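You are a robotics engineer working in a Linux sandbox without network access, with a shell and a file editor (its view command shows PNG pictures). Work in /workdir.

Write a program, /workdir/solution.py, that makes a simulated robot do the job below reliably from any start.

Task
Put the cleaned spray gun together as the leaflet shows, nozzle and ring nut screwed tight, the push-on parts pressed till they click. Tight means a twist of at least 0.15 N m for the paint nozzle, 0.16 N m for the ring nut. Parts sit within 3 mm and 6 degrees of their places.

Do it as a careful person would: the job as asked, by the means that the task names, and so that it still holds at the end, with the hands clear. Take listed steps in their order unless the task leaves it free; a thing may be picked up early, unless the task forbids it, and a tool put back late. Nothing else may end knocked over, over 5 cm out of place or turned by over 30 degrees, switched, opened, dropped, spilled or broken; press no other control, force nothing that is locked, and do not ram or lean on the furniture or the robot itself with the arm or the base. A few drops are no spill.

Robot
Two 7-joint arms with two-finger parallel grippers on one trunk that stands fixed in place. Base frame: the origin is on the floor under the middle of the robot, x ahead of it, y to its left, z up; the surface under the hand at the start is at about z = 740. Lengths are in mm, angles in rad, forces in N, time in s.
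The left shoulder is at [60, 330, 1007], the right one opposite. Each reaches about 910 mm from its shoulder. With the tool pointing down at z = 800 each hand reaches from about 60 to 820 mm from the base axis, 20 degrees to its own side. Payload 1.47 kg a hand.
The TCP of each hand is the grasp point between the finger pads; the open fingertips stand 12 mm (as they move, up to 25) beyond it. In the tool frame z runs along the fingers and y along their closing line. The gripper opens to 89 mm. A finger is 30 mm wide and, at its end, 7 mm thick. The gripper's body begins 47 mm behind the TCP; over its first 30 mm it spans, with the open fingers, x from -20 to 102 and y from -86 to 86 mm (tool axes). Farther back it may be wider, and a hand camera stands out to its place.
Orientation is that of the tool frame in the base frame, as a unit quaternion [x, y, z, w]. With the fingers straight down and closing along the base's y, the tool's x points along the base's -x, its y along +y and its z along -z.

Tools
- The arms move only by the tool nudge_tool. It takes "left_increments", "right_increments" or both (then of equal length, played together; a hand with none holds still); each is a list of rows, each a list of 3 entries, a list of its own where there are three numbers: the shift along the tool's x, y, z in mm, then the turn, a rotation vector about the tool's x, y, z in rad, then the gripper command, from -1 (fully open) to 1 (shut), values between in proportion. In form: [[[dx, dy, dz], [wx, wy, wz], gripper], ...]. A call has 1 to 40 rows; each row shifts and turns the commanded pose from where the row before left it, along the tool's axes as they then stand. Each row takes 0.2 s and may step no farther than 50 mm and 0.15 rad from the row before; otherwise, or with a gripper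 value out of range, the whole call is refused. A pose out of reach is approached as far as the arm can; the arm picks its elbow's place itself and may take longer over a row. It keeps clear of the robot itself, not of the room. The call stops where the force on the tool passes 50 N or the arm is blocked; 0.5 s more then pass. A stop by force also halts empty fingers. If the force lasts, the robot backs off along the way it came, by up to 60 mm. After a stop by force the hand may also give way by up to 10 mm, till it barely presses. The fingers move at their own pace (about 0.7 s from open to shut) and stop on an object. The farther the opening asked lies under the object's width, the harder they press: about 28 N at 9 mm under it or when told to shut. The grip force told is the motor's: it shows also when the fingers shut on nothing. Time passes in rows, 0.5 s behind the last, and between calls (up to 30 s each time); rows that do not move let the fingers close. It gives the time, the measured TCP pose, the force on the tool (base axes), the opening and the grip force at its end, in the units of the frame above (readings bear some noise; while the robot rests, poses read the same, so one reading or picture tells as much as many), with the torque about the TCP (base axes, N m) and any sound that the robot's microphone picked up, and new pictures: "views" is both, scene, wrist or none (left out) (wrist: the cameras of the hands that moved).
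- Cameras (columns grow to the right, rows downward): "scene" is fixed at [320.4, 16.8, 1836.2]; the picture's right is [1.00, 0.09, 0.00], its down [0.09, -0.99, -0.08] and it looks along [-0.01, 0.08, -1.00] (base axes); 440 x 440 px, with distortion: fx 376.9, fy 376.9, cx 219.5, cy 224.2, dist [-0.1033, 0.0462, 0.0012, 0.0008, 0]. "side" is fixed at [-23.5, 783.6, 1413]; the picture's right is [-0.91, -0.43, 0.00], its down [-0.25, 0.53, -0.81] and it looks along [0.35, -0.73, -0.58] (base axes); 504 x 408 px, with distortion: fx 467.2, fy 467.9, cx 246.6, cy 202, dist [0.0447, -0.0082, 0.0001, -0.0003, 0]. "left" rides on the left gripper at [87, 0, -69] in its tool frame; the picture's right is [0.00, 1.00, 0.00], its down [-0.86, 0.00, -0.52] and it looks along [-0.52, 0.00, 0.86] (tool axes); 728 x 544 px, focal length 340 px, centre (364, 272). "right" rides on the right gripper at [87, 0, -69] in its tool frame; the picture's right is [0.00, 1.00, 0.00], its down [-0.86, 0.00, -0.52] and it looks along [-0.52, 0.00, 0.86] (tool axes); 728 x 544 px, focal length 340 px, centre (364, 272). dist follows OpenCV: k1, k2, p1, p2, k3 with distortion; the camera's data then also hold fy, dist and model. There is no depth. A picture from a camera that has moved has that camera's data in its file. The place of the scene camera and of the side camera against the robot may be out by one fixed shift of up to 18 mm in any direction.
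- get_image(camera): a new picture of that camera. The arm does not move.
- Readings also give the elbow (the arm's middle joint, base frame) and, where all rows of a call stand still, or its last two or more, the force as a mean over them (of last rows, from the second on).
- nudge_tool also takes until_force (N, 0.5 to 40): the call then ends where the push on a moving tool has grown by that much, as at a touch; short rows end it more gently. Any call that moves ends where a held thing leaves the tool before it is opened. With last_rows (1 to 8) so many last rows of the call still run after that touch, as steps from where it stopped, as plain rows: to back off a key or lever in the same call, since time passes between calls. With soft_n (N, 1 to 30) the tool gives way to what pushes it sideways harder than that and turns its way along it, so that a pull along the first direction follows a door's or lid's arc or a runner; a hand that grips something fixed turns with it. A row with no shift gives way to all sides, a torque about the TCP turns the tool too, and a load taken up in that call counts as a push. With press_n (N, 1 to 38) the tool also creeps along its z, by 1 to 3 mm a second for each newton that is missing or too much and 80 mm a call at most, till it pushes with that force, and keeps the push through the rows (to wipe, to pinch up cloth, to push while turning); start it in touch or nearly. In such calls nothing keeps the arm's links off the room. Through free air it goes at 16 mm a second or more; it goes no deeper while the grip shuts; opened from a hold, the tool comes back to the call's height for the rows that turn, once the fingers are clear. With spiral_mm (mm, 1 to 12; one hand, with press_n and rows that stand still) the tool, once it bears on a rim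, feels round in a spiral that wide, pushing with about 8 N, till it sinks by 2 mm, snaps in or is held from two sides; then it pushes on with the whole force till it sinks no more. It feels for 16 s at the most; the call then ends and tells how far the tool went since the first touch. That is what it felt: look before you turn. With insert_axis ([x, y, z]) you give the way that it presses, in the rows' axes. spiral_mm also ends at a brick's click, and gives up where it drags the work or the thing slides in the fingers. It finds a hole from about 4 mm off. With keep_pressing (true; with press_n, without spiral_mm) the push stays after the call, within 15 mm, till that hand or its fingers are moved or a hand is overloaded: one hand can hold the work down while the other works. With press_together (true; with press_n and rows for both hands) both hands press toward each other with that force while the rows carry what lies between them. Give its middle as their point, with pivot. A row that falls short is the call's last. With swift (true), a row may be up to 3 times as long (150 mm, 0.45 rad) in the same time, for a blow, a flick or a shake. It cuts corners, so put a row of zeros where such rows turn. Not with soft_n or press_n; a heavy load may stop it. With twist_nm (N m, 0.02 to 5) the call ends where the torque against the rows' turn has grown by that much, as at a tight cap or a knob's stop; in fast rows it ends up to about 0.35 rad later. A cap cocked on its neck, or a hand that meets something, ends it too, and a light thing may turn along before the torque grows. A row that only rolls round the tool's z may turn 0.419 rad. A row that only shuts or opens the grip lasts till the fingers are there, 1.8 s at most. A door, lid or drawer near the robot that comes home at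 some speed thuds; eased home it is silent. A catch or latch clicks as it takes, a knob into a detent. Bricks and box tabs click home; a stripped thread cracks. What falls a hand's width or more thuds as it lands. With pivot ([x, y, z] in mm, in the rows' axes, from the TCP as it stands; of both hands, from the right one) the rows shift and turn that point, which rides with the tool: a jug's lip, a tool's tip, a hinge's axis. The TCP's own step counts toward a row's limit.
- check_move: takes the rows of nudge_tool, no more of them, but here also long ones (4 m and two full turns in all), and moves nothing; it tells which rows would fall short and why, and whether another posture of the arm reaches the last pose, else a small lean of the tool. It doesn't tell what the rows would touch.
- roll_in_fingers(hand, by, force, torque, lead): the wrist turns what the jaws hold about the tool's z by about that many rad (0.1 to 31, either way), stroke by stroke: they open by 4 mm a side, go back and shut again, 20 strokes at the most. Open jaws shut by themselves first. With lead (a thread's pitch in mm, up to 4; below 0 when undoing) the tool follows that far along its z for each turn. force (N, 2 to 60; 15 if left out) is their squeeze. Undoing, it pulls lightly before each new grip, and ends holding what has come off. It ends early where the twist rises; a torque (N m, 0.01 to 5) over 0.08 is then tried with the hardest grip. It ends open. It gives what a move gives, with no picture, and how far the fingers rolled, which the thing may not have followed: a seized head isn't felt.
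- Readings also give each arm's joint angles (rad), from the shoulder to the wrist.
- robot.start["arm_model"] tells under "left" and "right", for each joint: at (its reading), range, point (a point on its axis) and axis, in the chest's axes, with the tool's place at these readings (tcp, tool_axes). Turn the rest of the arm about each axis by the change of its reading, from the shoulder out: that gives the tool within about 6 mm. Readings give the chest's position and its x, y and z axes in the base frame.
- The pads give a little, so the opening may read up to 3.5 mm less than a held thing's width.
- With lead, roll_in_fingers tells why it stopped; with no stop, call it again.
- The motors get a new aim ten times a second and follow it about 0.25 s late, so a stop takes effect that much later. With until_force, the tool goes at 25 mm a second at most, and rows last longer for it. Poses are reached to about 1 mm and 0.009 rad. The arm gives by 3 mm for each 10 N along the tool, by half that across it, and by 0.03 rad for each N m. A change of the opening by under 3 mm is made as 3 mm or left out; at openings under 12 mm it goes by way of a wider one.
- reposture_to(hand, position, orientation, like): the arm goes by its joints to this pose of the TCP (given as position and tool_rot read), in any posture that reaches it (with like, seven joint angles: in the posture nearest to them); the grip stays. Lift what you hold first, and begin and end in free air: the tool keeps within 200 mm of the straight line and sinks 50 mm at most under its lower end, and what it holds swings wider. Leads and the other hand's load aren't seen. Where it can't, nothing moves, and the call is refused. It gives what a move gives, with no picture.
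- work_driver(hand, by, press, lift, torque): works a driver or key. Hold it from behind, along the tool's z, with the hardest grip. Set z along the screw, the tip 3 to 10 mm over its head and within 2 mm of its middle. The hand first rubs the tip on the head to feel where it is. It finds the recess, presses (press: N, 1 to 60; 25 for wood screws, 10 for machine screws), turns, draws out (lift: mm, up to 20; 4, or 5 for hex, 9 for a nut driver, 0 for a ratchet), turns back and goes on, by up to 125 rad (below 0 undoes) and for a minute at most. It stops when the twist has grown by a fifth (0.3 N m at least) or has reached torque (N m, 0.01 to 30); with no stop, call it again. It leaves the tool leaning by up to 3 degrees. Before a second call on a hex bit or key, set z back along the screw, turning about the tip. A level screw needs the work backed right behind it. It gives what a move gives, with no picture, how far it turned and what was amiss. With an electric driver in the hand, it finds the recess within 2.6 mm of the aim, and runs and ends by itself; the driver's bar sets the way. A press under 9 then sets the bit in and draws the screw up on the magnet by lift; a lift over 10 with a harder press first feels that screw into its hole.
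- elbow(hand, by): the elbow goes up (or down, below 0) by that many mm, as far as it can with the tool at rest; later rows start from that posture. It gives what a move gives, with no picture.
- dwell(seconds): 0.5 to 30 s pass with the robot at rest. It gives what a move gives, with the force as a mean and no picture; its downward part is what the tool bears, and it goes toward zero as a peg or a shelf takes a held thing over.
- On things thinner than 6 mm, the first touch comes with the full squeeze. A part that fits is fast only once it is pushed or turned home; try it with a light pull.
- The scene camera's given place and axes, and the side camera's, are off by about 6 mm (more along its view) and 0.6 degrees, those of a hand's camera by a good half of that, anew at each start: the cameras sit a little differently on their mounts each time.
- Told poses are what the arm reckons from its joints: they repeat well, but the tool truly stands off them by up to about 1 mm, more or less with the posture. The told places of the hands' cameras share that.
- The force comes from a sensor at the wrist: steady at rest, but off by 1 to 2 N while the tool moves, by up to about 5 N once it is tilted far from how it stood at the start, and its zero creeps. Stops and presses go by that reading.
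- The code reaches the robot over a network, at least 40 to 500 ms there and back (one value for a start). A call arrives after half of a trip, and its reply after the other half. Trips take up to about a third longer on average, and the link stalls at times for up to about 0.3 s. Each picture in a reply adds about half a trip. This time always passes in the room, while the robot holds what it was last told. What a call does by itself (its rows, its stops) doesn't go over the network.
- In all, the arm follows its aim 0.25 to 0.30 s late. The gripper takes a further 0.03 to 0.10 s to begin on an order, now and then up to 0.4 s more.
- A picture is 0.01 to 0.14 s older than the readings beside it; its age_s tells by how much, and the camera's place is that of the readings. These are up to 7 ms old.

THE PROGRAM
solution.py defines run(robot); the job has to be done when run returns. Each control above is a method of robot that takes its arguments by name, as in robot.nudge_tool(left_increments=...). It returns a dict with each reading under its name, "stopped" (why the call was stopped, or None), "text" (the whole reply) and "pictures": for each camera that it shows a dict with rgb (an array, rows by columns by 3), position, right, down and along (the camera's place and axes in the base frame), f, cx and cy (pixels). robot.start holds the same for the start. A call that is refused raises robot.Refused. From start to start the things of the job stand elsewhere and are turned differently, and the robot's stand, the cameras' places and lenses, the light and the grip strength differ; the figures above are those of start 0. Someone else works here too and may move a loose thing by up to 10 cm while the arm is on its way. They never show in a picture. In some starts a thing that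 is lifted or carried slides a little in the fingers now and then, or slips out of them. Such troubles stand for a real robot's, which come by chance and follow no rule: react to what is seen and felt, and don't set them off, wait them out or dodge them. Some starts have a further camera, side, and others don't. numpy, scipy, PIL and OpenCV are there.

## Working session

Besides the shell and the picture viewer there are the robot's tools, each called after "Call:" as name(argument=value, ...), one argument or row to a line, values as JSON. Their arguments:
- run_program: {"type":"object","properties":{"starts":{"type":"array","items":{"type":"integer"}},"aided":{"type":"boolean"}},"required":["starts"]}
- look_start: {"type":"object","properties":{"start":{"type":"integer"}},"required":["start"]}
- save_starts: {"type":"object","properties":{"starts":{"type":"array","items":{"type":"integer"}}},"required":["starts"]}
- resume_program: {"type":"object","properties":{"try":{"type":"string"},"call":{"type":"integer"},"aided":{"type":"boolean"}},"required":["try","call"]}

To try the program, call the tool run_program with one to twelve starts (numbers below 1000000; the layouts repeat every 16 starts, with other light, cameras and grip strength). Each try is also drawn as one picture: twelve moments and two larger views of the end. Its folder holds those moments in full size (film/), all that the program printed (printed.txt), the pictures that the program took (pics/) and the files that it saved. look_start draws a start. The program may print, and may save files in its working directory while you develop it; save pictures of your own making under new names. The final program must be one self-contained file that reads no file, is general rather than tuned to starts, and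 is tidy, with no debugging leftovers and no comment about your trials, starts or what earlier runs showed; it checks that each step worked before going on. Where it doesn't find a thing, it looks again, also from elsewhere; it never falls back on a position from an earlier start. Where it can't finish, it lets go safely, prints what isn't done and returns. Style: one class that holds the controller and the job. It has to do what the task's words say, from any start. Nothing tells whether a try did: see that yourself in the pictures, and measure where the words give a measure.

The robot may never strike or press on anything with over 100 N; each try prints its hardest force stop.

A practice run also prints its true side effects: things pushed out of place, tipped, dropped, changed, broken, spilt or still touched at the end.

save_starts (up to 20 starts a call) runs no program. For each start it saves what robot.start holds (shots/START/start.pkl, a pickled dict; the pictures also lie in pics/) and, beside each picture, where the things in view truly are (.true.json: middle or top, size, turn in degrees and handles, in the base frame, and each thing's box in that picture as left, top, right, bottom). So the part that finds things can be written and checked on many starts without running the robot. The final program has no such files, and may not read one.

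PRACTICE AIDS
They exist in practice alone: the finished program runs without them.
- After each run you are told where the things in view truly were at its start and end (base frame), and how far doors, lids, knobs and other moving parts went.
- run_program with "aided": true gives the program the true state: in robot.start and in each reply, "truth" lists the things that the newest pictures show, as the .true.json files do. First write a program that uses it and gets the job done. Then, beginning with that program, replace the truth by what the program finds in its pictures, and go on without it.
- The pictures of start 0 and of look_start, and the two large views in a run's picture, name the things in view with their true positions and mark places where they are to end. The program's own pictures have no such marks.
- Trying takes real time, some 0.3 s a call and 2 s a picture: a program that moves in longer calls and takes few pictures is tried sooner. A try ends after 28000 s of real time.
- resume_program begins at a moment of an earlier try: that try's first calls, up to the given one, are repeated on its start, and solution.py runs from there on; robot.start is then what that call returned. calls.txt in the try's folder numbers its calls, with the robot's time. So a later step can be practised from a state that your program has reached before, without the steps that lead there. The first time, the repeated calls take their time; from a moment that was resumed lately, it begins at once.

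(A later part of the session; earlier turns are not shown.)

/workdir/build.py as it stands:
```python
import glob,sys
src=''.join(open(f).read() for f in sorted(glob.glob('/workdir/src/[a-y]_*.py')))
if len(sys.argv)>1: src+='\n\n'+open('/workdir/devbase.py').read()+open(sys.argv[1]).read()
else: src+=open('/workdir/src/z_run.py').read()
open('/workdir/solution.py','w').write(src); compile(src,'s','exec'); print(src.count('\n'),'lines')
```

```bash
cd /workdir; cat src/h_planning.py src/j_job.py src/z_run.py; cat devbase.py tmp/full.py cfg f g
```

```text
    # ------------------------------------------------------------ planning

    def floor(self):
        return placed(TABLE + MATS + HOLDERS + GUN_REST[:1], self.gun)

    def obstacles(self, without=None):
        shape = placed(hull(GUN[:4]) + GUN_REST[1:] + NEIGHBOURS, self.gun) + self.leaflet
        for name, pose in {**self.loose, **self.fitted}.items():
            if name != without:
                shape += placed(hull(PARTS[name].shape), pose)
        return shape

    def awkwardness(self, hand, tool):
        """A cost for a leaning tool, a wrist near its stop or the shoulder, and a reach across to the other side."""
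        lean = lean_of(tool)
        twist = np.degrees(abs(wrap(lean_and_azimuth(tool)[1] - self.bearing(hand, tool))))
        across = tool[1, 3] * (-1 if hand == "left" else 1)
        folded = 280 - norm(self.wrist(hand, tool))
        return (lean / 12 + (lean / 35) ** 2 + twist / 300 + (max(twist - 110, 0) / 25) ** 2
                + max(across + 50, 0) / 150 + (max(folded, 0) / 35) ** 2)

    def seatings(self, hand, name, held):
        """Yield (cost, tool pose) for letting go of a held part on the gun, cheapest first."""
        part = PARTS[name]
        seat = self.gun @ part.seat @ frame((0, 0, part.short))
        poses = [seat, seat @ frame(turn=np.pi * UP)] if name == CAP else spun(seat)
        tools = [pose @ inv(held) for pose in poses]
        solids = packed(self.obstacles(name) + self.floor())

        def cost(tool):
            way = [shifted(tool, back * seat[:3, 2]) for back in (16 if name == GASKET else 5, part.lead + 15)] + [backed(tool, RETREAT)]
            return crowding(clearance(solids, way, part.width + 8)), tool

        return cheapest([(self.awkwardness(hand, tool), tool) for tool in tools if lean_of(tool) < 100], cost)

    def free_spot(self, name):
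        """A level place on the bench with room all round."""
        spots = apply(self.gun, [(x, y, 0) for x in range(-160, 121, 20) for y in range(-180, 401, 20)])
        around = (spots[:, None] + (length_of(name) / 2 + 25) * circle(12) + 40 * UP).reshape(-1, 3)
        heights = 40 - distances(packed(self.floor()), around, 45).reshape(len(spots), -1)
        room = distances(packed(self.obstacles(name) + placed(HOLDERS, self.gun)), spots + 20 * UP, 90)
        best = (room - 50 * np.ptp(heights, axis=1) - 0.03 * norm(spots - self.gun[:3, 3], axis=1)).argmax()
        return spots[best] + heights[best].max() * UP

    def layings(self, hand, name, held, spot):
        """Yield (cost, tool pose) for setting a held part down at a spot, as near to its seat's bearing as may be."""
        part = PARTS[name]
        radius, length = radius_of(name), length_of(name)
        poses = [frame(spot + radius * UP, (0, 0, yaw)) @ frame(turn=(np.pi / 2, 0, 0)) @ frame(-length / 2 * UP)
                 for yaw in radians(np.arange(0, 360, 45))] if name != SEAL else []
        poses += [frame(spot)] if name not in (GASKET, TUBE) else []
        options = []
        for pose in poses:
            turn = angle_between(pose[:3, 2], (self.gun @ part.seat)[:3, 2])
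            tools = [turned_pose @ inv(held) for turned_pose in spun(pose)]
            options += [(self.awkwardness(hand, tool) + 2 * turn, tool) for tool in tools if tool[2, 2] < -0.45]
        solids, floor = packed(self.obstacles(name)), packed(self.floor())

        def cost(tool):
            if clearance(floor, [shifted(tool, UP)], part.width + 6) < 0:
                return np.inf, None
            return crowding(clearance(solids, [tool, backed(tool, RETREAT)], part.width + 10)), tool

        return cheapest(options, cost)

    def lift(self, name, tool, pose, solids):
        """The cost and the shifts of the freest way to lift a part: off its seat, or up and back along the tool."""
        if self.over_its_seat(name, pose):
            seat = self.gun @ PARTS[name].seat
            return 0, [max(PARTS[name].lead + 6 - (inv(seat) @ pose)[2, 3], 3) * seat[:3, 2]]
        load, ways = apply(pose, skin(name))[::5], []
        for rise in (12, 3, 25):
            shifts = [rise * UP - back * tool[:3, 2] for back in (0, 10, 20, 35, 55)]
            gap = distances(solids, (load + np.array(shifts)[:, None]).reshape(-1, 3), 2).min()
            room = min(clearance(solids, [shifted(tool, by) for by in shifts[1:]], PARTS[name].width), max(6 + 2 * gap, 1.5))
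            ways.append((crowding(room), len(ways), shifts[::4]))
            if room > 7:
                break
        return min(ways)[::2]

    def grasps(self, name, direct):
        """Yield (cost, (hand, grasp, hold, goal)) for a loose part, best first; goal: on the gun if direct."""
        part, pose = PARTS[name], self.loose[name]
        shape = self.obstacles(name)
        solids, floor, everything = packed(shape), packed(self.floor()), packed(shape + self.floor())
        middle, spot = middle_of(name, pose)[None], None if direct else self.free_spot(name)

        @lru_cache(None)
        def onward(hand, held):
            held = np.reshape(held, (4, 4))
            goals = self.seatings(hand, name, held) if direct else self.layings(hand, name, held, spot)
            return next(goals, (np.inf, None))

        def cost(option):
            hand, slant, turned_pose = option
            index = firmest_hold(name, turned_pose, slant, everything, direct)
            if index is None:
                return np.inf, None
            held, firmness = holds(name, slant)[0][index], holds(name, slant)[1][index]
            tool = turned_pose @ inv(held)
            hover = backed(tool, HOVER)
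            way = [backed(tool, by) for by in (0, 20, 40)] + [shifted(hover, up * UP) for up in (0, 40, 80, 140)]
            extra = crowding(clearance(solids, way, part.width + 10))
            if extra == np.inf or clearance(floor, [backed(tool, 4)], part.width + 10) < 1:
                return np.inf, None
            extra += self.lift(name, tool, turned_pose, everything)[0]
            extra += 8 * (1 - firmness) + 3 * hidden(shape, middle, (hover @ MOUNT)[:3, 3])[0]
            extra += 30 * ((tool @ MOUNT)[2, 3] < middle[0, 2] + 20)
            held = inv(tool) @ pose if name == CAP else held
            further, goal = onward(hand, tuple(held.flat))
            return extra + further, (hand, tool, held, goal)

        options = []
        for slant in (0, 180, 30, 38) if name == GASKET else range(-90, 91, 15) if direct else range(-180, 180, 15):
            for turned_pose in spun(pose):
                tool = turned_pose @ inv(holds(name, slant)[0][0])
                if lean_of(tool) < 62:
                    options += [(self.awkwardness(hand, tool), (hand, slant, turned_pose)) for hand in HANDS]
        return cheapest(options, cost)

    def plan_pick(self, name):
        """The hand, its pose and its hold for taking a part, and whether that hold can put it on the gun; or None."""
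        for direct, limit in ((True, 40 if self.laid_down or name == SEAL else 16), (False, 30), (True, 60)):
            for cost, (hand, tool, held, goal) in islice(self.grasps(name, direct), 25):
                if cost > limit:
                    break
                self.take_over(hand)
                hover = backed(tool, HOVER)
                way = [raised(hover, HIGH), hover, tool, raised(tool, HIGH), raised(goal, HIGH), goal]
                if self.reachable(hand, way + [backed(goal, RETREAT + 15)]):
                    return hand, tool, held, direct
        return None

    def from_above(self, hands, name, point, width, azimuths=radians(np.arange(0, 360, 15))):
        """The cost, hand and pose of the handiest upright tool whose fingers end at a point."""
        solids, floor = packed(self.obstacles(name)), packed(self.floor())
        options = []
        for azimuth in azimuths:
            tool = pointing_down(point + fingertip(width) * UP, azimuth)
            cost = min(crowding(clearance(solids, [shifted(tool, 3 * UP)], width)), 99)
            cost += 99 * (clearance(floor, [shifted(tool, UP)], width) < 0)
            options += [(cost + self.awkwardness(hand, tool), hand, tool) for hand in hands]
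        return min(options, key=lambda option: option[0])

    def way_out(self, name, tool):
        """The level shift that drags a part farthest from what hems it in, or None."""
        points = apply(self.loose[name], skin(name))
        middle, floor = points.mean(0), packed(self.floor())
        steps = [(kind, at, figures) for kind, at, figures in self.floor()
                 if apply(at, bounds(kind, figures)[1])[2] > points[:, 2].min() + 3]
        solids = packed(self.obstacles(name) + steps)
        ways = []
        for by in 45 * circle(16):
            gaps = [distances(solids, points + share * by, 20).min() for share in np.linspace(0, 1, 6)]
            if (min(gaps) > min(gaps[0], 2) - 0.2 and distances(floor, middle[None] + 2 * by, 50)[0] < 50
                    and clearance(solids, [shifted(tool, by / 2), shifted(tool, by)], 0) > 2):
                ways.append((gaps[-1] + distances(solids, middle[None] + by + 90 * UP, 150)[0] / 2, len(ways), by))
        return max(ways, default=[None])[-1]

    def route(self, hand, goal):
        """Waypoints to a goal, by the lowest height at which the hand and its load clear everything."""
        start, hold = self.aim[hand], self.hold
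        solids = packed(self.obstacles() + self.floor())
        load = apply(hold.pose, surface(PARTS[hold.name].shape, 6)) if hold else np.zeros((1, 3))

        def room(tool):
            return clearance(solids, [tool], self.width(hand), distances(solids, apply(tool, load), 15).min())

        needed = min(room(start), room(goal)) - 1
        for height in TABLE_HEIGHT + np.arange(135, 340, 25):
            waypoints = [raised(start, height), raised(goal, height), goal]
            if all(room(tool) >= needed for tool in self.path(hand, waypoints, 25, 0.2)):
                break
        return waypoints

    def take_over(self, hand):
        """Give the work to a hand, unwound if its wrist has bent over, and get the other out of its way."""
        self.park(HANDS[hand == "left"])
        if self.reading[hand + "_joint angles"][5] < 0 and not self.hold:
            self.park(hand)
        self.hand = hand

    def go(self, hand, waypoints):
        """Move through free air."""
        if not self.move(hand, waypoints, 40):
            raise Setback("the hand didn't get there")

    def travel(self, hand, goal):
        """Go to a pose by a clear route; where the arm falls short, it sets out afresh from its parking place."""
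        self.take_over(hand)
        if not self.move(hand, self.route(hand, goal), 40):
            if self.reading["stopped"]:
                raise Setback("the hand was stopped on its way")
            self.park(hand)
            self.go(hand, self.route(hand, goal))

    # ------------------------------------------------------------ the job

    def set_up(self):
        """Find the gun, learn how both cameras sit, and look the bench over."""
        self.take_over("left")
        self.grip("left", OPEN)
        for position in ((420, 100), (420, -50), (420, 300), (520, 100)):
            self.reposture("left", (*position, 1060), LOOKING)
            view = self.look("left")
            self.gun, score = self.find_gun(view)
            if score > 0.3:
                break
        else:
            raise Setback("the gun isn't in sight")
        for hand in HANDS:
            self.take_over(hand)
            self.go(hand, [pointing_down(self.gun[:3, 3] + 320 * UP, 0)])
            gun = self.calibrate(hand)
            if hand == "left":
                self.gun = gun
                self.find_leaflet(dict(view, pose=view["told"] @ self.correction[hand]))
            else:
                self.offset[hand] = self.gun[:3, 3] - gun[:3, 3]
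        self.strayed = dict.fromkeys(PARTS)
        self.search()

    def find(self, name):
        """Make sure of a part's whereabouts; one that was last seen over its seat may have dropped onto it."""
        last = self.strayed.get(name)
        if last is not None and self.over_its_seat(name, last):
            self.travel(self.hand, backed(self.over_seat(self.hand, name, length_of(name), OPEN), RETREAT + 10))
            self.grip(self.hand, OPEN)
            with suppress(Setback):
                self.check_seat(self.hand, name, leeway_of(name))
        self.search()
        if name in self.strayed:
            pose = self.search_gun(name)
            if pose is None:
                self.vain_searches += 1
                raise Setback("it isn't to be found")
            self.loose[name] = pose
            del self.strayed[name]

    def regroup(self, name):
        """After a setback: see whether the hand still has the part, and lift it clear."""
        hand = self.hand
        try:
            view = self.look(hand)
            if self.hold:
                self.check_grip() if name == SEAL else self.held_in(view)
        except Setback:
            self.grip(hand, max(self.width(hand), PARTS[name].width) + 9)
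        if not self.hold and self.aim[hand][2, 3] < HIGH:
            self.move(hand, [backed(self.aim[hand], 30)], 15)

    def mount(self, name):
        """Get one part onto the gun and fast, each time taking the step that its state asks for."""
        self.doubted, self.misses, self.vain_searches = [], [], 0
        self.laid_down = self.clicked = False
        setback = "it takes too many steps"
        for _ in range(STEPS):
            try:
                if name in self.fitted:
                    return self.make_fast(self.hand, name)
                if self.hold:
                    self.put_on(self.hand)
                elif name in self.strayed:
                    self.find(name)
                elif name == SEAL:
                    self.pick_seal()
                else:
                    self.pick(name)
            except Setback as error:
                setback = error
                print('SETBACK', name, error)
                self.regroup(name)
                if self.vain_searches == 3:
                    break
        raise Setback(f"{name}: {setback}")

    def stand_clear(self):
        """Set down what is still held and take both hands away."""
        if self.hold:
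            try:
                self.lay_down(self.hand)
            except Setback:
                self.regroup(self.hold.name if self.hold else next(iter(PARTS)))
        for hand in (self.hand, HANDS[self.hand == "left"]):
            self.park(hand)

    def assemble(self):
        try:
            self.set_up()
            for name in PARTS:
                self.mount(name)
                self.done.append(name)
            print("The spray gun is put together.")
        except (Setback, self.robot.Refused) as error:
            print(f"Stopped ({error}). Not done: {', '.join(name for name in PARTS if name not in self.done)}.")
        self.stand_clear()


def run(robot):
    Assembler(robot).assemble()
import os,pickle,sys,time,traceback
np.set_printoptions(suppress=True,precision=2,linewidth=200)
class Dev(Assembler):
    n=0; calls=0; verbose=True
    def __init__(s,robot):
        s.out=sys.stdout; sys.stdout=open('log.txt','w',buffering=1); os.makedirs('my',exist_ok=True); s.t0=time.time()
        robot.start.setdefault('arm_model',None)
        super().__init__(robot)
    def look(s,hand,tag=''):
        v=super().look(hand); p=s.reading['pictures'][hand]; s.truth=s.reading.get('truth'); s.n+=1
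        q=dict(p); q['rgb']=None
        tag=tag or '_'+sys._getframe(1).f_code.co_name+'_'+getattr(s,'now','')
        name=f'my/{s.n:03d}{tag}'
        cv2.imwrite(name+'.png',np.asarray(p['rgb'])[:,:,::-1])
        pickle.dump(dict(pic=q,truth=s.truth,hand=hand,width=s.width(hand),offset=s.offset[hand],camera=s.camera[hand],correction=s.correction[hand],gun=s.gun,tool=s.tool(hand),loose=dict(s.loose),fitted=dict(s.fitted),held=tuple(s.hold) if s.hold else None,leaflet=s.leaflet,grey=s.grey[hand]),open(name+'.pkl','wb'))
        if s.verbose: print('look',hand,name,'bias',s.bias[hand])
        v['n']=s.n
        return v
    def call(s,name,**k):
        r=super().call(name,**k); s.calls+=1
        if name not in('get_image',):
            import re
            extra=[l for l in r['text'].split('\n') if not re.match(r'(time|left|right|chest|stops so far)[ _:]',l) and l.strip()]
            if extra: print('   >>',name,' | '.join(extra)[:400])
        return r
    def reachable(s,h,w):
        s.calls+=1; ok=super().reachable(h,w)
        if not ok: print('unreachable',h,[(p[:3,3].round().tolist(),np.degrees(lean_and_azimuth(p)[1]).round()) for p in w[-3:]])
        return ok
    def checkpoint(s,name):
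        s.call('dwell',seconds=0.5)
        pickle.dump({k:v for k,v in s.__dict__.items() if k not in('robot','out','reading')},open(f'my/ck_{name}.ck','wb'));print('CHECKPOINT',name,s.calls,s.reading['time'])
    def restore(s,f):
        s.__dict__.update(pickle.load(open(f,'rb')));s.t0=time.time()
    def true(s,name,show=True):
        t=[t for t in s.truth or [] if t['name']==name]
        if t and show: print('TRUTH',name,np.array(t[0]['centre'])-s.gun[:3,3],'foot/top',np.array(t[0]['foot_top_z'])-740,'tilt',t[0]['tilt'],'yaw',t[0]['yaw'])
        return t[0] if t else None
    def move(s,h,w,*a,**k):
        ok=super().move(h,w,*a,**k)
        if s.verbose or not ok: print('move',h,ok,w[-1][:3,3],s.tool(h)[:3,3]-w[-1][:3,3],s.force(h),k or '',s.reading['stopped'] or '',s.reading[h+'_joint angles'] if not ok else '')
        return ok
    def grip(s,h,w):
        r=super().grip(h,w)
        if s.verbose: print('grip',h,round(w,1),r,s.reading[h+'_grasp_force'],s.force(h))
        return r
class Full(Dev):
    def cmp(s,name,pose,tag):
        t=s.true(name,False)
        if t: print('  CMP',tag,name,'err',middle_of(name,pose)-t['centre'],'tilt est %.1f true %.1f'%(np.degrees(angle_between(pose[:3,2],UP)),t['tilt']))
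    def mount(s,name):
        s.now=name.split()[1]; print('=====',name,'t=%.0f real=%.0f'%(s.reading['time'],time.time()-s.t0)); s.checkpoint(s.now)
        super().mount(name)
    def plan_pick(s,name):
        t=time.time(); r=super().plan_pick(name)
        if r is None: print("  plan: none %.1fs"%(time.time()-t)); return r
        h,tool,held,direct=r
        print('  plan',name,h,'direct',direct,'lean %.0f az %.0f'%(lean_of(tool),np.degrees(lean_and_azimuth(tool)[1])),'held',held[:3,3],held[:3,2],'%.1fs'%(time.time()-t)); return r
    def close_on(s,h,name,held):
        s.cmp(name,s.loose[name],'located'); super().close_on(h,name,held); s.cmp(name,s.tool(h)@s.hold.pose,'gripped w=%.1f s0=%.2f'%(s.width(h),s.hold.score))
    def held_in(s,v):
        old=s.hold; p=super().held_in(v)
        if s.hold is not old: print('  SLID',(s.hold.pose-old.pose)[:3,3],'%.1f deg'%np.degrees(angle_between(s.hold.pose[:3,2],old.pose[:3,2])))
        s.cmp(s.hold.name,p,'held w=%.1f s0=%.2f'%(s.width(s.hand),s.hold.score)); return p
    def on_seat(s,name,v):
        t=s.true(name,False)
        if t: print('  TRUE seat miss',np.array(t['centre'])-middle_of(name,s.gun@PARTS[name].seat),'tilt',t['tilt'],'yaw',t['yaw'])
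        return super().on_seat(name,v)
    def search(s):
        if s.strayed: print('  SEARCH',list(s.strayed))
        super().search()
    def set_up(s):
        super().set_up(); print('gun',s.gun[:3,3],turn_of(s.gun)*1000,'offset',s.offset['right'],'leaflet',bool(s.leaflet))
def run(robot):
    j=Full(robot)
    try:
        if RESUME:
            j.restore(RESUME[0]); j.reading=dict(robot.start); j.done=list(j.fitted)
            if 'grey' not in pickle.load(open(RESUME[0],'rb')): j.grey={'left':np.float32([160,162,160]),'right':np.float32([155,150,137])}
            for name in PARTS:
                if name not in j.done and name.split()[1] not in RESUME[1:]: j.mount(name); j.done.append(name)
                elif name not in j.done: break
            j.stand_clear()
        else: j.assemble()
    except Exception: traceback.print_exc(file=sys.stdout)
    print('END t=%.0f real=%.0f'%(j.reading['time'],time.time()-j.t0))
    sys.stdout=j.out
    L=[l.strip()[:90] for l in open('log.txt') if l.startswith(('SETBACK','Stopped','The spray','END','Traceback'))]
    print(' | '.join(dict.fromkeys(L)).replace('SETBACK ','')[-500:])
RESUME=None
#!/bin/bash
# cfg 'RESUME' SEED 'DROPS'
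cd /workdir; sed -i '/^RESUME=/,$d' tmp/drop.py; echo "RESUME=$1;SEED=$2
DROPS=${3:-[n.split()[1] for n in PARTS]}" >> tmp/drop.py; python3 build.py tmp/drop.py
#!/bin/bash
# f RUN START [width]
sed -e 's/stopped in row \([0-9]*\) ([a-z]* hand): the force on the tool changed by as much as was asked; the commanded pose now lies on the row.s line, as far along as the tool got/STOP\1/' runs/$1_start$2/log.txt | grep -v -e '^move .* True' -e '^look' -e '^grip' -e 'STOP[0-9]*$' -e "until_force': [0-9.]*} STOP" -e CHECKP -e track -e 'CMP held' -e 'heard: snap$' | awk '!(/watch/ && $NF>0.33)' | cut -c1-${3:-150}
#!/bin/bash
# g RUN START part : log of one part
./f $1 $2 ${4:-150} | awk -v p="$3" '/^=====/{on=($0 ~ p)} on'
```

```bash
cd /workdir; sed -n 1,240p src/i_handling.py
```

```text
    # ------------------------------------------------------------ taking and holding

    def approach(self, hand, name, tool, width):
        """Come up to a grasp, looking at the part on the way; gives the grasp as the part really lies."""
        pose = planned = self.loose[name]
        views = [self.overlook(hand, middle_of(name, pose))]
        self.watch(views[0], pose[:3, 3])
        self.grip(hand, width)
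        for back in (HOVER, 25):
            self.go(hand, self.route(hand, backed(tool, back)) if back == HOVER else [backed(tool, back)])
            views.append(self.look(hand))
            self.watch(views[-1], pose[:3, 3])
            cover = self.cover(name)
            starts = pose, sweep(PARTS[name].shape, pose, views, 7.5, cover)[0]
            found = [self.locate(name, start, views) for start in starts]
            if name not in ENDS_ALIKE and name not in DARK_BAND:
                other_way, score = self.locate(name, reversed_pose(name, found[1][0]), views)
                found.append((other_way, score - 0.02))
            self.loose[name] = max(found, key=lambda item: item[1] + overlap(name, item[0], views, cover) / 2)[0]
            tool, pose = onto(pose, self.loose[name]) @ tool, self.loose[name]
            if norm(pose[:3, 3] - planned[:3, 3]) > 5 or angle_between(pose[:3, 2], planned[:3, 2]) > 0.15:
                raise Setback("it doesn't lie as planned")
        return tool

    def pick(self, name):
        """Take a loose part, if need be in a hold that only serves to lay it down another way."""
        part, pose = PARTS[name], self.loose[name]
        free = not self.in_holder(name, pose) and not self.over_its_seat(name, pose)
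        plan = None if free and self.times_missed(name, pose) == 2 else self.plan_pick(name)
        if plan is None and free:
            return self.drag_out(name)
        if plan is None:
            self.miss(name, pose)
            raise Setback("there is no way to take it")
        hand, tool, held, direct = plan
        self.loose[name] = tool @ held
        lift = self.lift(name, tool, self.loose[name], packed(self.obstacles(name) + self.floor()))[1]
        if self.over_its_seat(name, self.loose[name]):
            self.take_over(hand)
            self.grip(hand, part.width + 10)
            self.go(hand, self.route(hand, backed(tool, HOVER)) + [backed(tool, 20)])
        else:
            tool = self.approach(hand, name, tool, part.width + 10)
        if not self.move(hand, [tool], 4, until_force=3):
            self.miss(name, self.loose[name])
            raise Setback("the fingers met something")
        if name == GASKET and abs(held[1, 2]) < 0.7:    # lying flat, it holds only if its whole wall is gripped
            self.touch_down(hand, 0.4)
        self.close_on(hand, name, held)
        self.tries = 3 * direct
        if not self.move(hand, [shifted(self.aim[hand], by) for by in lift], 3 if name == SEAL else 12):
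            raise Setback("it can't be lifted")
        self.held_in(self.look(hand))

    def touch_down(self, hand, spare):
        """Lower the fingertips till they meet the bench, and lift them again by a little."""
        self.move(hand, [shifted(self.aim[hand], -7 * UP)], 0.6, until_force=2)
        self.look(hand)
        self.move(hand, [shifted(self.aim[hand], spare * UP)])

    def drag_out(self, name):
        """Draw a part that can't be gripped where it lies into the open, with the fingertips on top of it."""
        points = apply(self.loose[name], skin(name))
        top = points[points[:, 2] > points[:, 2].max() - 1].mean(0)
        cost, hand, tool = self.from_above(HANDS, name, top, 0)
        by = self.way_out(name, tool) if cost < 50 else None
        if by is not None:
            tool = shifted(tool, (self.approach(hand, name, tool, 0) - tool)[:3, 3])
        pose = self.loose[name]
        self.miss(name, pose)
        if by is None:
            raise Setback("there is no way to take it")
        if not self.move(hand, [shifted(tool, 4 * UP), shifted(tool, -np.ptp(points[:, 2]) * UP)], 1.5, until_force=2):
            self.shift(hand, -1.2 * UP)
            print('   pressing', self.force(hand), self.aim[hand][2, 3] - tool[2, 3], by)
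            self.move(hand, [shifted(self.aim[hand], by)], 3, until_force=15)
            self.strayed[name] = shifted(pose, by)
        self.move(hand, [backed(self.aim[hand], 6), backed(self.aim[hand], RETREAT)], 5)

    def close_on(self, hand, name, held):
        """Grip a part and see how it sits, while the floor still vouches for its height."""
        part = PARTS[name]
        for width in (part.width - 4.5,) if name == SEAL else (part.width - 3, 0):
            self.grip(hand, width)
        view = self.look(hand)
        expected = inv(view["tool"]) @ self.loose[name]
        grip, axis = np.mean(part.zone) * UP, expected[:3, 2]
        middle = apply(expected, grip) * (1, 0, 1) + apply(held, grip) * (0, 1, 0)
        squared = axis * ((0, 1, 0) if abs(held[1, 2]) > 0.7 else (1, name == SEAL, 1))
        expected = frame(middle, swing(axis, squared)) @ frame(turn=turn_of(expected)) @ frame(-grip)
        cover = self.cover(name)
        pose = fit(part.shape, view["tool"] @ expected, [view], (1, 0.5, 0.05, 0.005, 0.005, 0.02), cover,
                   axes=view["tool"][:3, :3])
        pose = inv(view["tool"]) @ pose
        self.hold = Hold(name, pose, *self.in_fingers(name, pose, view, cover))
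        del self.loose[name]
        self.check_grip()

    def check_grip(self):
        """Give the held part up if it has left the fingers."""
        if self.width(self.hand) < 2.5 or self.reading[self.hand + "_grasp_force"] < 2:
            hold, self.hold = self.hold, None
            self.miss(hold.name, self.tool(self.hand) @ hold.pose)
            raise Setback("it isn't in the fingers")

    def in_fingers(self, name, guess, view, cover=()):
        """A held part's pose in the tool frame as one view gives it, and the view's support for that."""
        shape, axes = PARTS[name].shape, view["tool"][:3, :3]
        leeway = 2, 0.5, 2, 0.1 if name == SEAL else 0.01, 0.15, 0.1 if name == CAP else 0.02
        starts = view["tool"] @ guess, slide(shape, view["tool"] @ guess, view, 10, axes[:, 0], cover)[0]
        fits = [fit(shape, start, [view], leeway, cover, (5, 4, 3, 2, 1.5, 1.5), axes, starts[0]) for start in starts]
        return max(((inv(view["tool"]) @ pose, support(shape, pose, [view], cover)[0]) for pose in fits),
                   key=lambda item: item[1])

    def held_in(self, view):
        """Where the held part is; follows it if the view shows that it has slid in the fingers."""
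        self.check_grip()
        hold = self.hold
        name, part, cover = hold.name, PARTS[hold.name], self.cover(hold.name)
        stayed = support(part.shape, view["tool"] @ hold.seen, [view], cover)[0]
        seen, score = self.in_fingers(name, hold.seen, view, cover)
        if score < min(0.3, 0.7 * hold.score):
            grip = apply(hold.seen, np.mean(part.zone) * UP)
            guesses = [frame(grip + (x, 0, z), (0, turn, 0)) @ frame(-grip) @ hold.seen
                       for x in (-8, 0, 8) for z in (-8, 0, 8) for turn in radians(np.arange(-30, 31, 15))]
            slid = [slide(part.shape, view["tool"] @ guess, view, 14, view["tool"][:3, 0], cover) for guess in guesses]
            fits = [self.in_fingers(name, inv(view["tool"]) @ pose, view, cover)
                    for pose, _ in sorted(slid, key=lambda item: -item[1])[:4]]
            best = max(fits, key=lambda item: item[1])
            seen, score = best if best[1] > max(score + 0.12, 0.38) else (seen, score)
        print('   track stayed %.2f score %.2f' % (stayed, score))
        if score > stayed + 0.06:
            self.hold = Hold(name, seen @ inv(hold.seen) @ hold.pose, seen, hold.score)
        return view["tool"] @ self.hold.pose

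    def let_go(self, hand):
        """Open the fingers and draw back."""
        name, pose = self.hold.name, self.tool(hand) @ self.hold.pose
        self.grip(hand, max(PARTS[name].width, self.width(hand)) + (7 if name == GASKET else 9))
        self.hold, self.strayed[name] = None, pose
        self.move(hand, [backed(self.aim[hand], RETREAT)], 15)

    def lay_down(self, hand):
        """Set the held part down on a free spot."""
        name = self.hold.name
        spot = self.free_spot(name)
        ways = (tool for _, tool in islice(self.layings(hand, name, self.hold.pose, spot), 12)
                if self.reachable(hand, self.route(hand, tool)))
        as_it_is = frame(turn=turn_of(self.aim[hand]))
        lowest = min(apply(as_it_is @ self.hold.pose, skin(name))[:, 2].min(), -30)
        tool = next(ways, shifted(as_it_is, spot - lowest * UP))
        self.travel(hand, shifted(tool, 25 * UP))
        pose = self.held_in(self.look(hand))
        gap = min(apply(pose, skin(name))[:, 2].min() - spot[2], 60)
        self.move(hand, [shifted(self.aim[hand], -(gap + 15) * UP)], 1.5, until_force=3)
        self.let_go(hand)
        self.laid_down = True

    # ------------------------------------------------------------ putting on

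    def seat_in(self, view, name, load):
        """The seat of a part as a view shows the gun; the stem's is wherever the spring has come to stand."""
        shape, cover = list(GUN), placed(GUN_REST, self.gun) + load
        for other, pose in self.fitted.items():
            if other == TUBE:
                shape += placed(PARTS[other].shape, PARTS[other].seat)
            else:
                cover += placed(PARTS[other].shape, pose)
        gun = fit(shape, self.gun, [view], (1, 1, 0.2, 0.002, 0.002, 0.002), cover, (4, 3, 2, 1.5))
        seat = gun @ PARTS[name].seat
        if name == "valve stem":
            top = apply(self.fitted["valve spring"], length_of("valve spring") * UP)
            seat = shifted(seat, (top - self.gun[:3, 3]) * (1, 1, 0))
        return seat

    def bring(self, hand):
        """Carry the held part to its seat's axis."""
        name, part = self.hold.name, PARTS[self.hold.name]
        axis = (self.gun @ part.seat)[:3, 2]
        for _, tool in islice(self.seatings(hand, name, self.hold.pose), 12):
            goal = shifted(tool, (part.lead + 16 - part.short) * axis)
            if self.reachable(hand, self.route(hand, goal) + [tool, backed(tool, RETREAT + 15)]):
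                return self.travel(hand, goal)
        self.lay_down(hand)
        raise Setback("it can't be put on as it is held")

    def line_up(self, hand):
        """Set the held part square to its seat and just clear of the gun; gives the seat."""
        name, part, planned = self.hold.name, PARTS[self.hold.name], self.hold.pose
        for _ in range(5):
            view = self.look(hand)
            pose = self.held_in(view)
            if angle_between(planned[:3, 2], self.hold.pose[:3, 2]) > 0.2 and name != SEAL:
                raise Setback("it has turned in the fingers")
            seat = self.seat_in(view, name, placed(part.shape, pose))
            goal = seat @ frame((0, 0, part.lead + 4))
            if name == GASKET:    # it is hung on a little high, so that the finger clears the flange
                goal = shifted(goal, max(PINCH[2, 3] + 0.5 - self.hold.pose[2, 3], 0.5) * -view["tool"][:3, 2])
            correction = onto(pose, goal)
            if name == CAP:
                yaw = wrap(turn_of(inv(goal) @ correction @ pose)[2], np.pi)
                correction = goal @ frame(turn=-yaw * UP) @ inv(goal) @ correction
            self.go(hand, [correction @ self.aim[hand]])
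            if norm(goal[:3, 3] - pose[:3, 3]) < 1.0:
                break
        return seat

    def height(self, hand, seat):
        """How far the held part is over its seat."""
        return (inv(seat) @ self.tool(hand) @ self.hold.pose)[2, 3]

    def insert(self, hand, seat):
        """Lead the held part in till it bears, feeling for the way where it lands on a rim; tells whether it is in."""
        name, part, axis = self.hold.name, PARTS[self.hold.name], seat[:3, 2]
        goal = shifted(self.aim[hand], (part.short - 2 - self.height(hand, seat)) * axis)
        self.move(hand, [goal], 1.0, until_force=3 if name == SEAL else 7)
        self.held_in(self.look(hand))
        if self.height(hand, seat) > part.guided:
            self.call("nudge_tool", **{hand + "_increments": self.rows(hand, [np.eye(4)] * 3)}, press_n=10,
                      spiral_mm=4, insert_axis=(-axis @ self.aim[hand][:3, :3]).tolist())
            pose = self.held_in(self.look(hand))
            if name == TUBE:
                self.move(hand, [onto(pose, frame(pose[:3, 3], turn_of(seat))) @ self.aim[hand]], 2)
        print('   inserted to %.1f of' % self.height(hand, seat), part.guided, self.force(hand))
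        return self.height(hand, seat) <= part.guided

    def push(self, hand, way, force):
        """Push along a direction, step by step, till a click or the force is reached, and ease off."""
        start, at, unloaded = self.aim[hand], self.tool(hand)[:3, 3], self.force(hand)
        gone = 0.0
        for _ in range(25):
            if self.clicked or (unloaded - self.force(hand)) @ way > force or gone > 9 or not self.shift(hand, 1.3 * way):
                break
            gone = (self.tool(hand)[:3, 3] - at) @ way
        print('   pushed %.1f' % gone, self.force(hand), self.clicked)
        self.move(hand, [shifted(start, (gone - 0.5) * way)], 5)

    def put_on(self, hand):
        """Put the held part on the gun and see that it sits there, or lay it down if this hold won't do."""
```

```bash
cd /workdir; sed -n 241,460p src/i_handling.py
```

```text
        name = self.hold.name
        if not self.tries:
            return self.lay_down(hand)
        self.tries -= 1
        if name != SEAL:
            self.bring(hand)
        seat = self.line_up(hand)
        went_on = self.insert(hand, seat)
        if went_on and name in (TUBE, STRAINER):
            self.push(hand, -seat[:3, 2], 26)
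            went_on = self.clicked or self.tries < 2
        if not went_on and not self.clicked:
            self.move(hand, [shifted(self.aim[hand], (PARTS[name].lead + 12 - self.height(hand, seat)) * seat[:3, 2])], 5)
            raise Setback("it doesn't go on")
        self.let_go(hand)
        self.check_seat(hand, name, leeway_of(name))

    def on_seat(self, name, views):
        """The pose on or askew over its seat in which the views show a part best, their support, and the seat."""
        part, cover, coloured = PARTS[name], self.cover(name), TINTS[name] is not GREY and name not in DARK_BAND
        seat = self.seat_in(views[0], name, placed(part.shape, self.gun @ part.seat))
        play = 1.5 if name in SLACK else 0.4
        starts = [seat @ frame(height * UP) for height in np.arange(0, max(part.guided, leeway_of(name)) + 6, 3.0)]
        starts += [horns_found(seat, views)] if name == CAP else []
        poses = [fit(part.shape, start, views, (play, play, 3, 0.04, 0.04, 0.1), cover, axes=seat[:3, :3])
                 for start in starts]
        for pose in askew(name, seat, views) if coloured and len(views) > 1 else []:
            for _ in range(2):
                pose = fit(part.shape, pose, views, (1.5, 1.5, 2, 0.1, 0.1, 0.1), cover)
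            poses.append(pose)
        due = {"valve spring": 0.45, STRAINER: 0.1}.get(name, 0.6)
        scores = [support(part.shape, pose, views, cover)[0] - 0.003 * (inv(seat) @ pose)[2, 3]
                  - 0.8 * max(due - colour_share(name, pose, views, cover), 0) for pose in poses]
        return poses[np.argmax(scores)], max(scores), seat

    def check_seat(self, hand, name, leeway):
        """See that a part is on its seat, or no more than the leeway over it; in doubt, look from two more sides."""
        views = [self.look(hand)]
        while True:
            pose, score, seat = self.on_seat(name, views)
            miss = inv(seat) @ pose
            height, tilt = middle_of(name, miss)[2] - length_of(name) / 2, np.degrees(angle_between(miss[:3, 2], UP))
            print('  seat', name, 'score %.2f height %.1f tilt %.1f' % (score, height, tilt), miss[:2, 3], 'yaw', np.degrees(turn_of(miss)[2]).round(1))
            sits = is_seated(name, miss, leeway)
            if len(views) > 1 or sits and score > 0.42 and name != SEAL:
                break
            views += self.views_round(hand, middle_of(name, seat))
        self.fitted.pop(name, None)
        self.strayed.pop(name, None)
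        if score > 0.3 and sits:
            self.fitted[name] = pose
            return
        (self.loose if score > 0.36 else self.strayed)[name] = pose
        raise Setback("it doesn't sit in its place")

    def views_round(self, hand, point):
        """Two slanting views of a point on the gun, from either side."""
        views = []
        for azimuth in self.bearing(hand, pointing_down(point, 0)) + radians([-65, 65]):
            tool = pointing_down(point, azimuth) @ frame((0, 0, -70))
            self.travel(hand, raised(tool, self.gun[2, 3] + 215))
            self.grip(hand, OPEN)
            views.append(self.look(hand))
        return views

    # ------------------------------------------------------------ the seal
    # A grip squashes it flat unless something stands in its hole, and then it keeps its shape.

    def pick_seal(self):
        """Take the seal on from where it is: from its peg to the bench, from there to the stem, then to its seat."""
        pose = self.loose[SEAL]
        if self.over_its_seat(SEAL, pose):
            return self.pick(SEAL)
        middle = middle_of(SEAL, pose)
        floor = middle - distances(packed(self.floor()), middle[None], 30)[0] * UP
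        cost, hand, tool = self.from_above(HANDS, SEAL, floor, 41)
        if cost < 50 and abs(pose[2, 2]) > 0.98 and middle[2] - floor[2] > 1 and not self.in_holder(SEAL, pose):
            self.thread_seal(hand, tool)
        else:
            self.free_seal(pose)

    def free_seal(self, pose):
        """Move the seal to a level place near by, in a grip too light to squash it."""
        middle, axis = middle_of(SEAL, pose), pose[:3, 2] * np.sign(pose[2, 2])
        slope = axis if axis[2] < 0.98 else self.gun[:3, 0]
        _, hand, tool = self.from_above(HANDS, SEAL, middle - 3.5 * UP, 39, np.arctan2(slope[1], slope[0]) + (0, np.pi))
        self.approach(hand, SEAL, tool, 39)
        tool = shifted(tool, middle_of(SEAL, self.loose[SEAL]) - middle)
        solids, floor = packed(self.obstacles(SEAL) + placed(HOLDERS + SCREWS, self.gun)), packed(self.floor())
        options = []
        for step in np.vstack([42 * circle(18), 65 * circle(18)]):
            around = (middle + step) * (1, 1, 0) + 22 * circle(18) + (self.gun[2, 3] + 40) * UP
            heights = 40 - distances(floor, around, 45)
            goal = shifted(tool, step + (self.gun[2, 3] + heights.max() + 5 - middle[2]) * UP)
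            room = clearance(solids, [goal, shifted(tool, step / 2 + 12 * UP)], 41)
            options.append((min(crowding(room), 50) + 5 * np.ptp(heights) + norm(step) / 15, len(options), goal))
        goal = min(options)[2]
        self.move(hand, [tool], 4, until_force=3)
        asked = 31.0
        for _ in range(8):
            self.grip(hand, asked)
            force = self.reading[hand + "_grasp_force"]
            if 0.25 < force < 1.5:
                break
            asked += 0.25 if force > 1 else -0.3
            self.grip(hand, 37)
        lifted = shifted(self.aim[hand], 6 * UP)
        if self.move(hand, [lifted], 2):
            self.move(hand, [raised(goal, lifted[2, 3]), goal], 12)
        self.strayed[SEAL] = shifted(self.loose.pop(SEAL), self.tool(hand)[:3, 3] - tool[:3, 3])
        self.grip(hand, 39)
        self.move(hand, [backed(self.aim[hand], RETREAT)], 15)

    def thread_seal(self, hand, tool):
        """Take the seal off the bench in a firm grip, and let it go round the tip of the stem."""
        middle = middle_of(SEAL, self.loose[SEAL])
        self.approach(hand, SEAL, tool, 41)
        tool = shifted(tool, middle_of(SEAL, self.loose[SEAL]) - middle)
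        self.move(hand, [shifted(tool, 4 * UP)], 4, until_force=3)
        self.touch_down(hand, fingertip(SQUASHED) - fingertip(41) + 0.2)
        self.grip(hand, SQUASHED - 2.5)
        held = frame((0, 0, fingertip(SQUASHED)), (np.pi, 0, 0))
        self.hold, self.tries = Hold(SEAL, held, held, 0.0), 0
        del self.loose[SEAL]
        self.move(hand, [shifted(self.aim[hand], 10 * UP)], 2)
        self.check_grip()
        tip = apply(self.fitted["valve stem"], length_of("valve stem") * UP)
        tool = self.from_above([hand], SEAL, tip - 2.5 * UP, SQUASHED)[2]
        self.travel(hand, shifted(tool, 15 * UP))
        self.check_grip()
        self.move(hand, [tool], 3)
        self.let_go(hand)

    # ------------------------------------------------------------ making fast

    def over_seat(self, hand, name, height, width):
        """A tool pose whose fingers end at a height on the part's axis; beside a level axis they hang down."""
        seat = self.gun @ PARTS[name].seat
        point, axis = apply(seat, height * UP), seat[:3, 2]
        if axis[2] < 0.5:
            return pointing_down(point + 15 * axis + (fingertip(width) - 7) * UP, np.arctan2(axis[1], axis[0]))
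        return self.from_above([hand], name, point, width)[2]

    def press(self, hand, name, force):
        """Press a part home with the fingers."""
        axis, width = (self.gun @ PARTS[name].seat)[:3, 2], PUSH_ON[name]
        tool = self.over_seat(hand, name, length_of(name) + leeway_of(name) + 3, width)
        self.grip(hand, width)
        self.travel(hand, tool)
        self.look(hand)
        self.move(hand, [tool, shifted(tool, -(leeway_of(name) + 5) * axis)], 1.0, until_force=2.5)
        self.push(hand, -axis, force)
        self.move(hand, [shifted(self.aim[hand], 6 * axis)], 5)
        self.move(hand, [backed(self.aim[hand], RETREAT)], 15)
        self.grip(hand, max(width, PARTS[name].width + 9))

    def screw(self, hand, name):
        """Turn a threaded part down till it is tight."""
        part, pitch = PARTS[name], PITCH[name]
        height = (inv(self.gun @ part.seat) @ self.fitted[name])[2, 3]
        tool = self.over_seat(hand, name, height + max(part.ledge[0], 1.5), part.width + 14)
        tool = shifted(tool, (fingertip(part.width) - fingertip(part.width + 14)) * UP)
        self.grip(hand, part.width + 14)
        self.travel(hand, backed(tool, RETREAT))
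        seat = self.seat_in(self.look(hand), name, [])
        self.go(hand, [shifted(tool, seat[:3, 3] - (self.gun @ part.seat)[:3, 3])])
        tight = False
        for _ in range(3):
            reply = self.call("roll_in_fingers", hand=hand, by=14, force=15, torque=TIGHT, lead=pitch)
            tight = "rose to the torque" in str(reply["stopped"])
            if reply["stopped"]:
                break
        self.look(hand)
        self.opening[hand] = part.width + 14
        self.move(hand, [backed(self.aim[hand], RETREAT)], 15)
        if not tight:
            raise Setback("it doesn't get tight")

    def take_gasket_off(self, hand):
        """Draw the gasket to the spigot's end by its rim and take it by its faces, to go on the other way round."""
        seat, width = self.gun @ PARTS[GASKET].seat, 2 * radius_of(GASKET)
        axis, tool = seat[:3, 2], self.over_seat(hand, GASKET, 1.3, width)
        self.grip(hand, width + 10)
        self.travel(hand, backed(tool, RETREAT))
        for by in (6, 9):    # at the spigot's end it goes slack, and follows no farther
            self.move(hand, [tool], 4, until_force=3)
            self.grip(hand, width - 3)
            self.move(hand, [shifted(self.aim[hand], by * axis)], 1.5, until_force=20)
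            self.grip(hand, width + 10)
        self.move(hand, [backed(self.aim[hand], RETREAT + 10)], 15)
        tool = pointing_down(apply(seat, 14.2 * UP) + (PINCH[2, 3] - 0.9) * UP, np.arctan2(axis[0], -axis[1]))
        self.loose[GASKET] = tool @ PINCH
        self.grip(hand, 12)
        self.go(hand, [backed(tool, 25)])
        shift = self.seat_in(self.look(hand), GASKET, [])[:3, 3] - seat[:3, 3]
        self.go(hand, [shifted(backed(tool, 12), shift)])
        self.move(hand, [shifted(tool, shift)], 1.5, until_force=3)
        self.close_on(hand, GASKET, PINCH)
        self.tries = 3
        self.go(hand, [shifted(self.aim[hand], 12 * axis)])

    def make_fast(self, hand, name):
        """Click or screw a part home, as its kind asks; one that won't click is taken off again."""
        if name == SEAL:
            self.press(hand, name, 6)
        elif name in PUSH_ON:
            for _ in range(2):
                if not self.clicked:
                    self.press(hand, name, 32)
            if not self.clicked:
                self.check_seat(hand, name, leeway_of(name))
                self.loose[name] = self.fitted.pop(name)
                if name == GASKET:
                    self.take_gasket_off(hand)
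                raise Setback("it doesn't click")
        elif name in PITCH:
            self.screw(hand, name)
        else:
            return
        self.check_seat(hand, name, 2.0)
```

```bash
cd /workdir; python3 build.py tmp/full.py
```

```text
2120 lines
```

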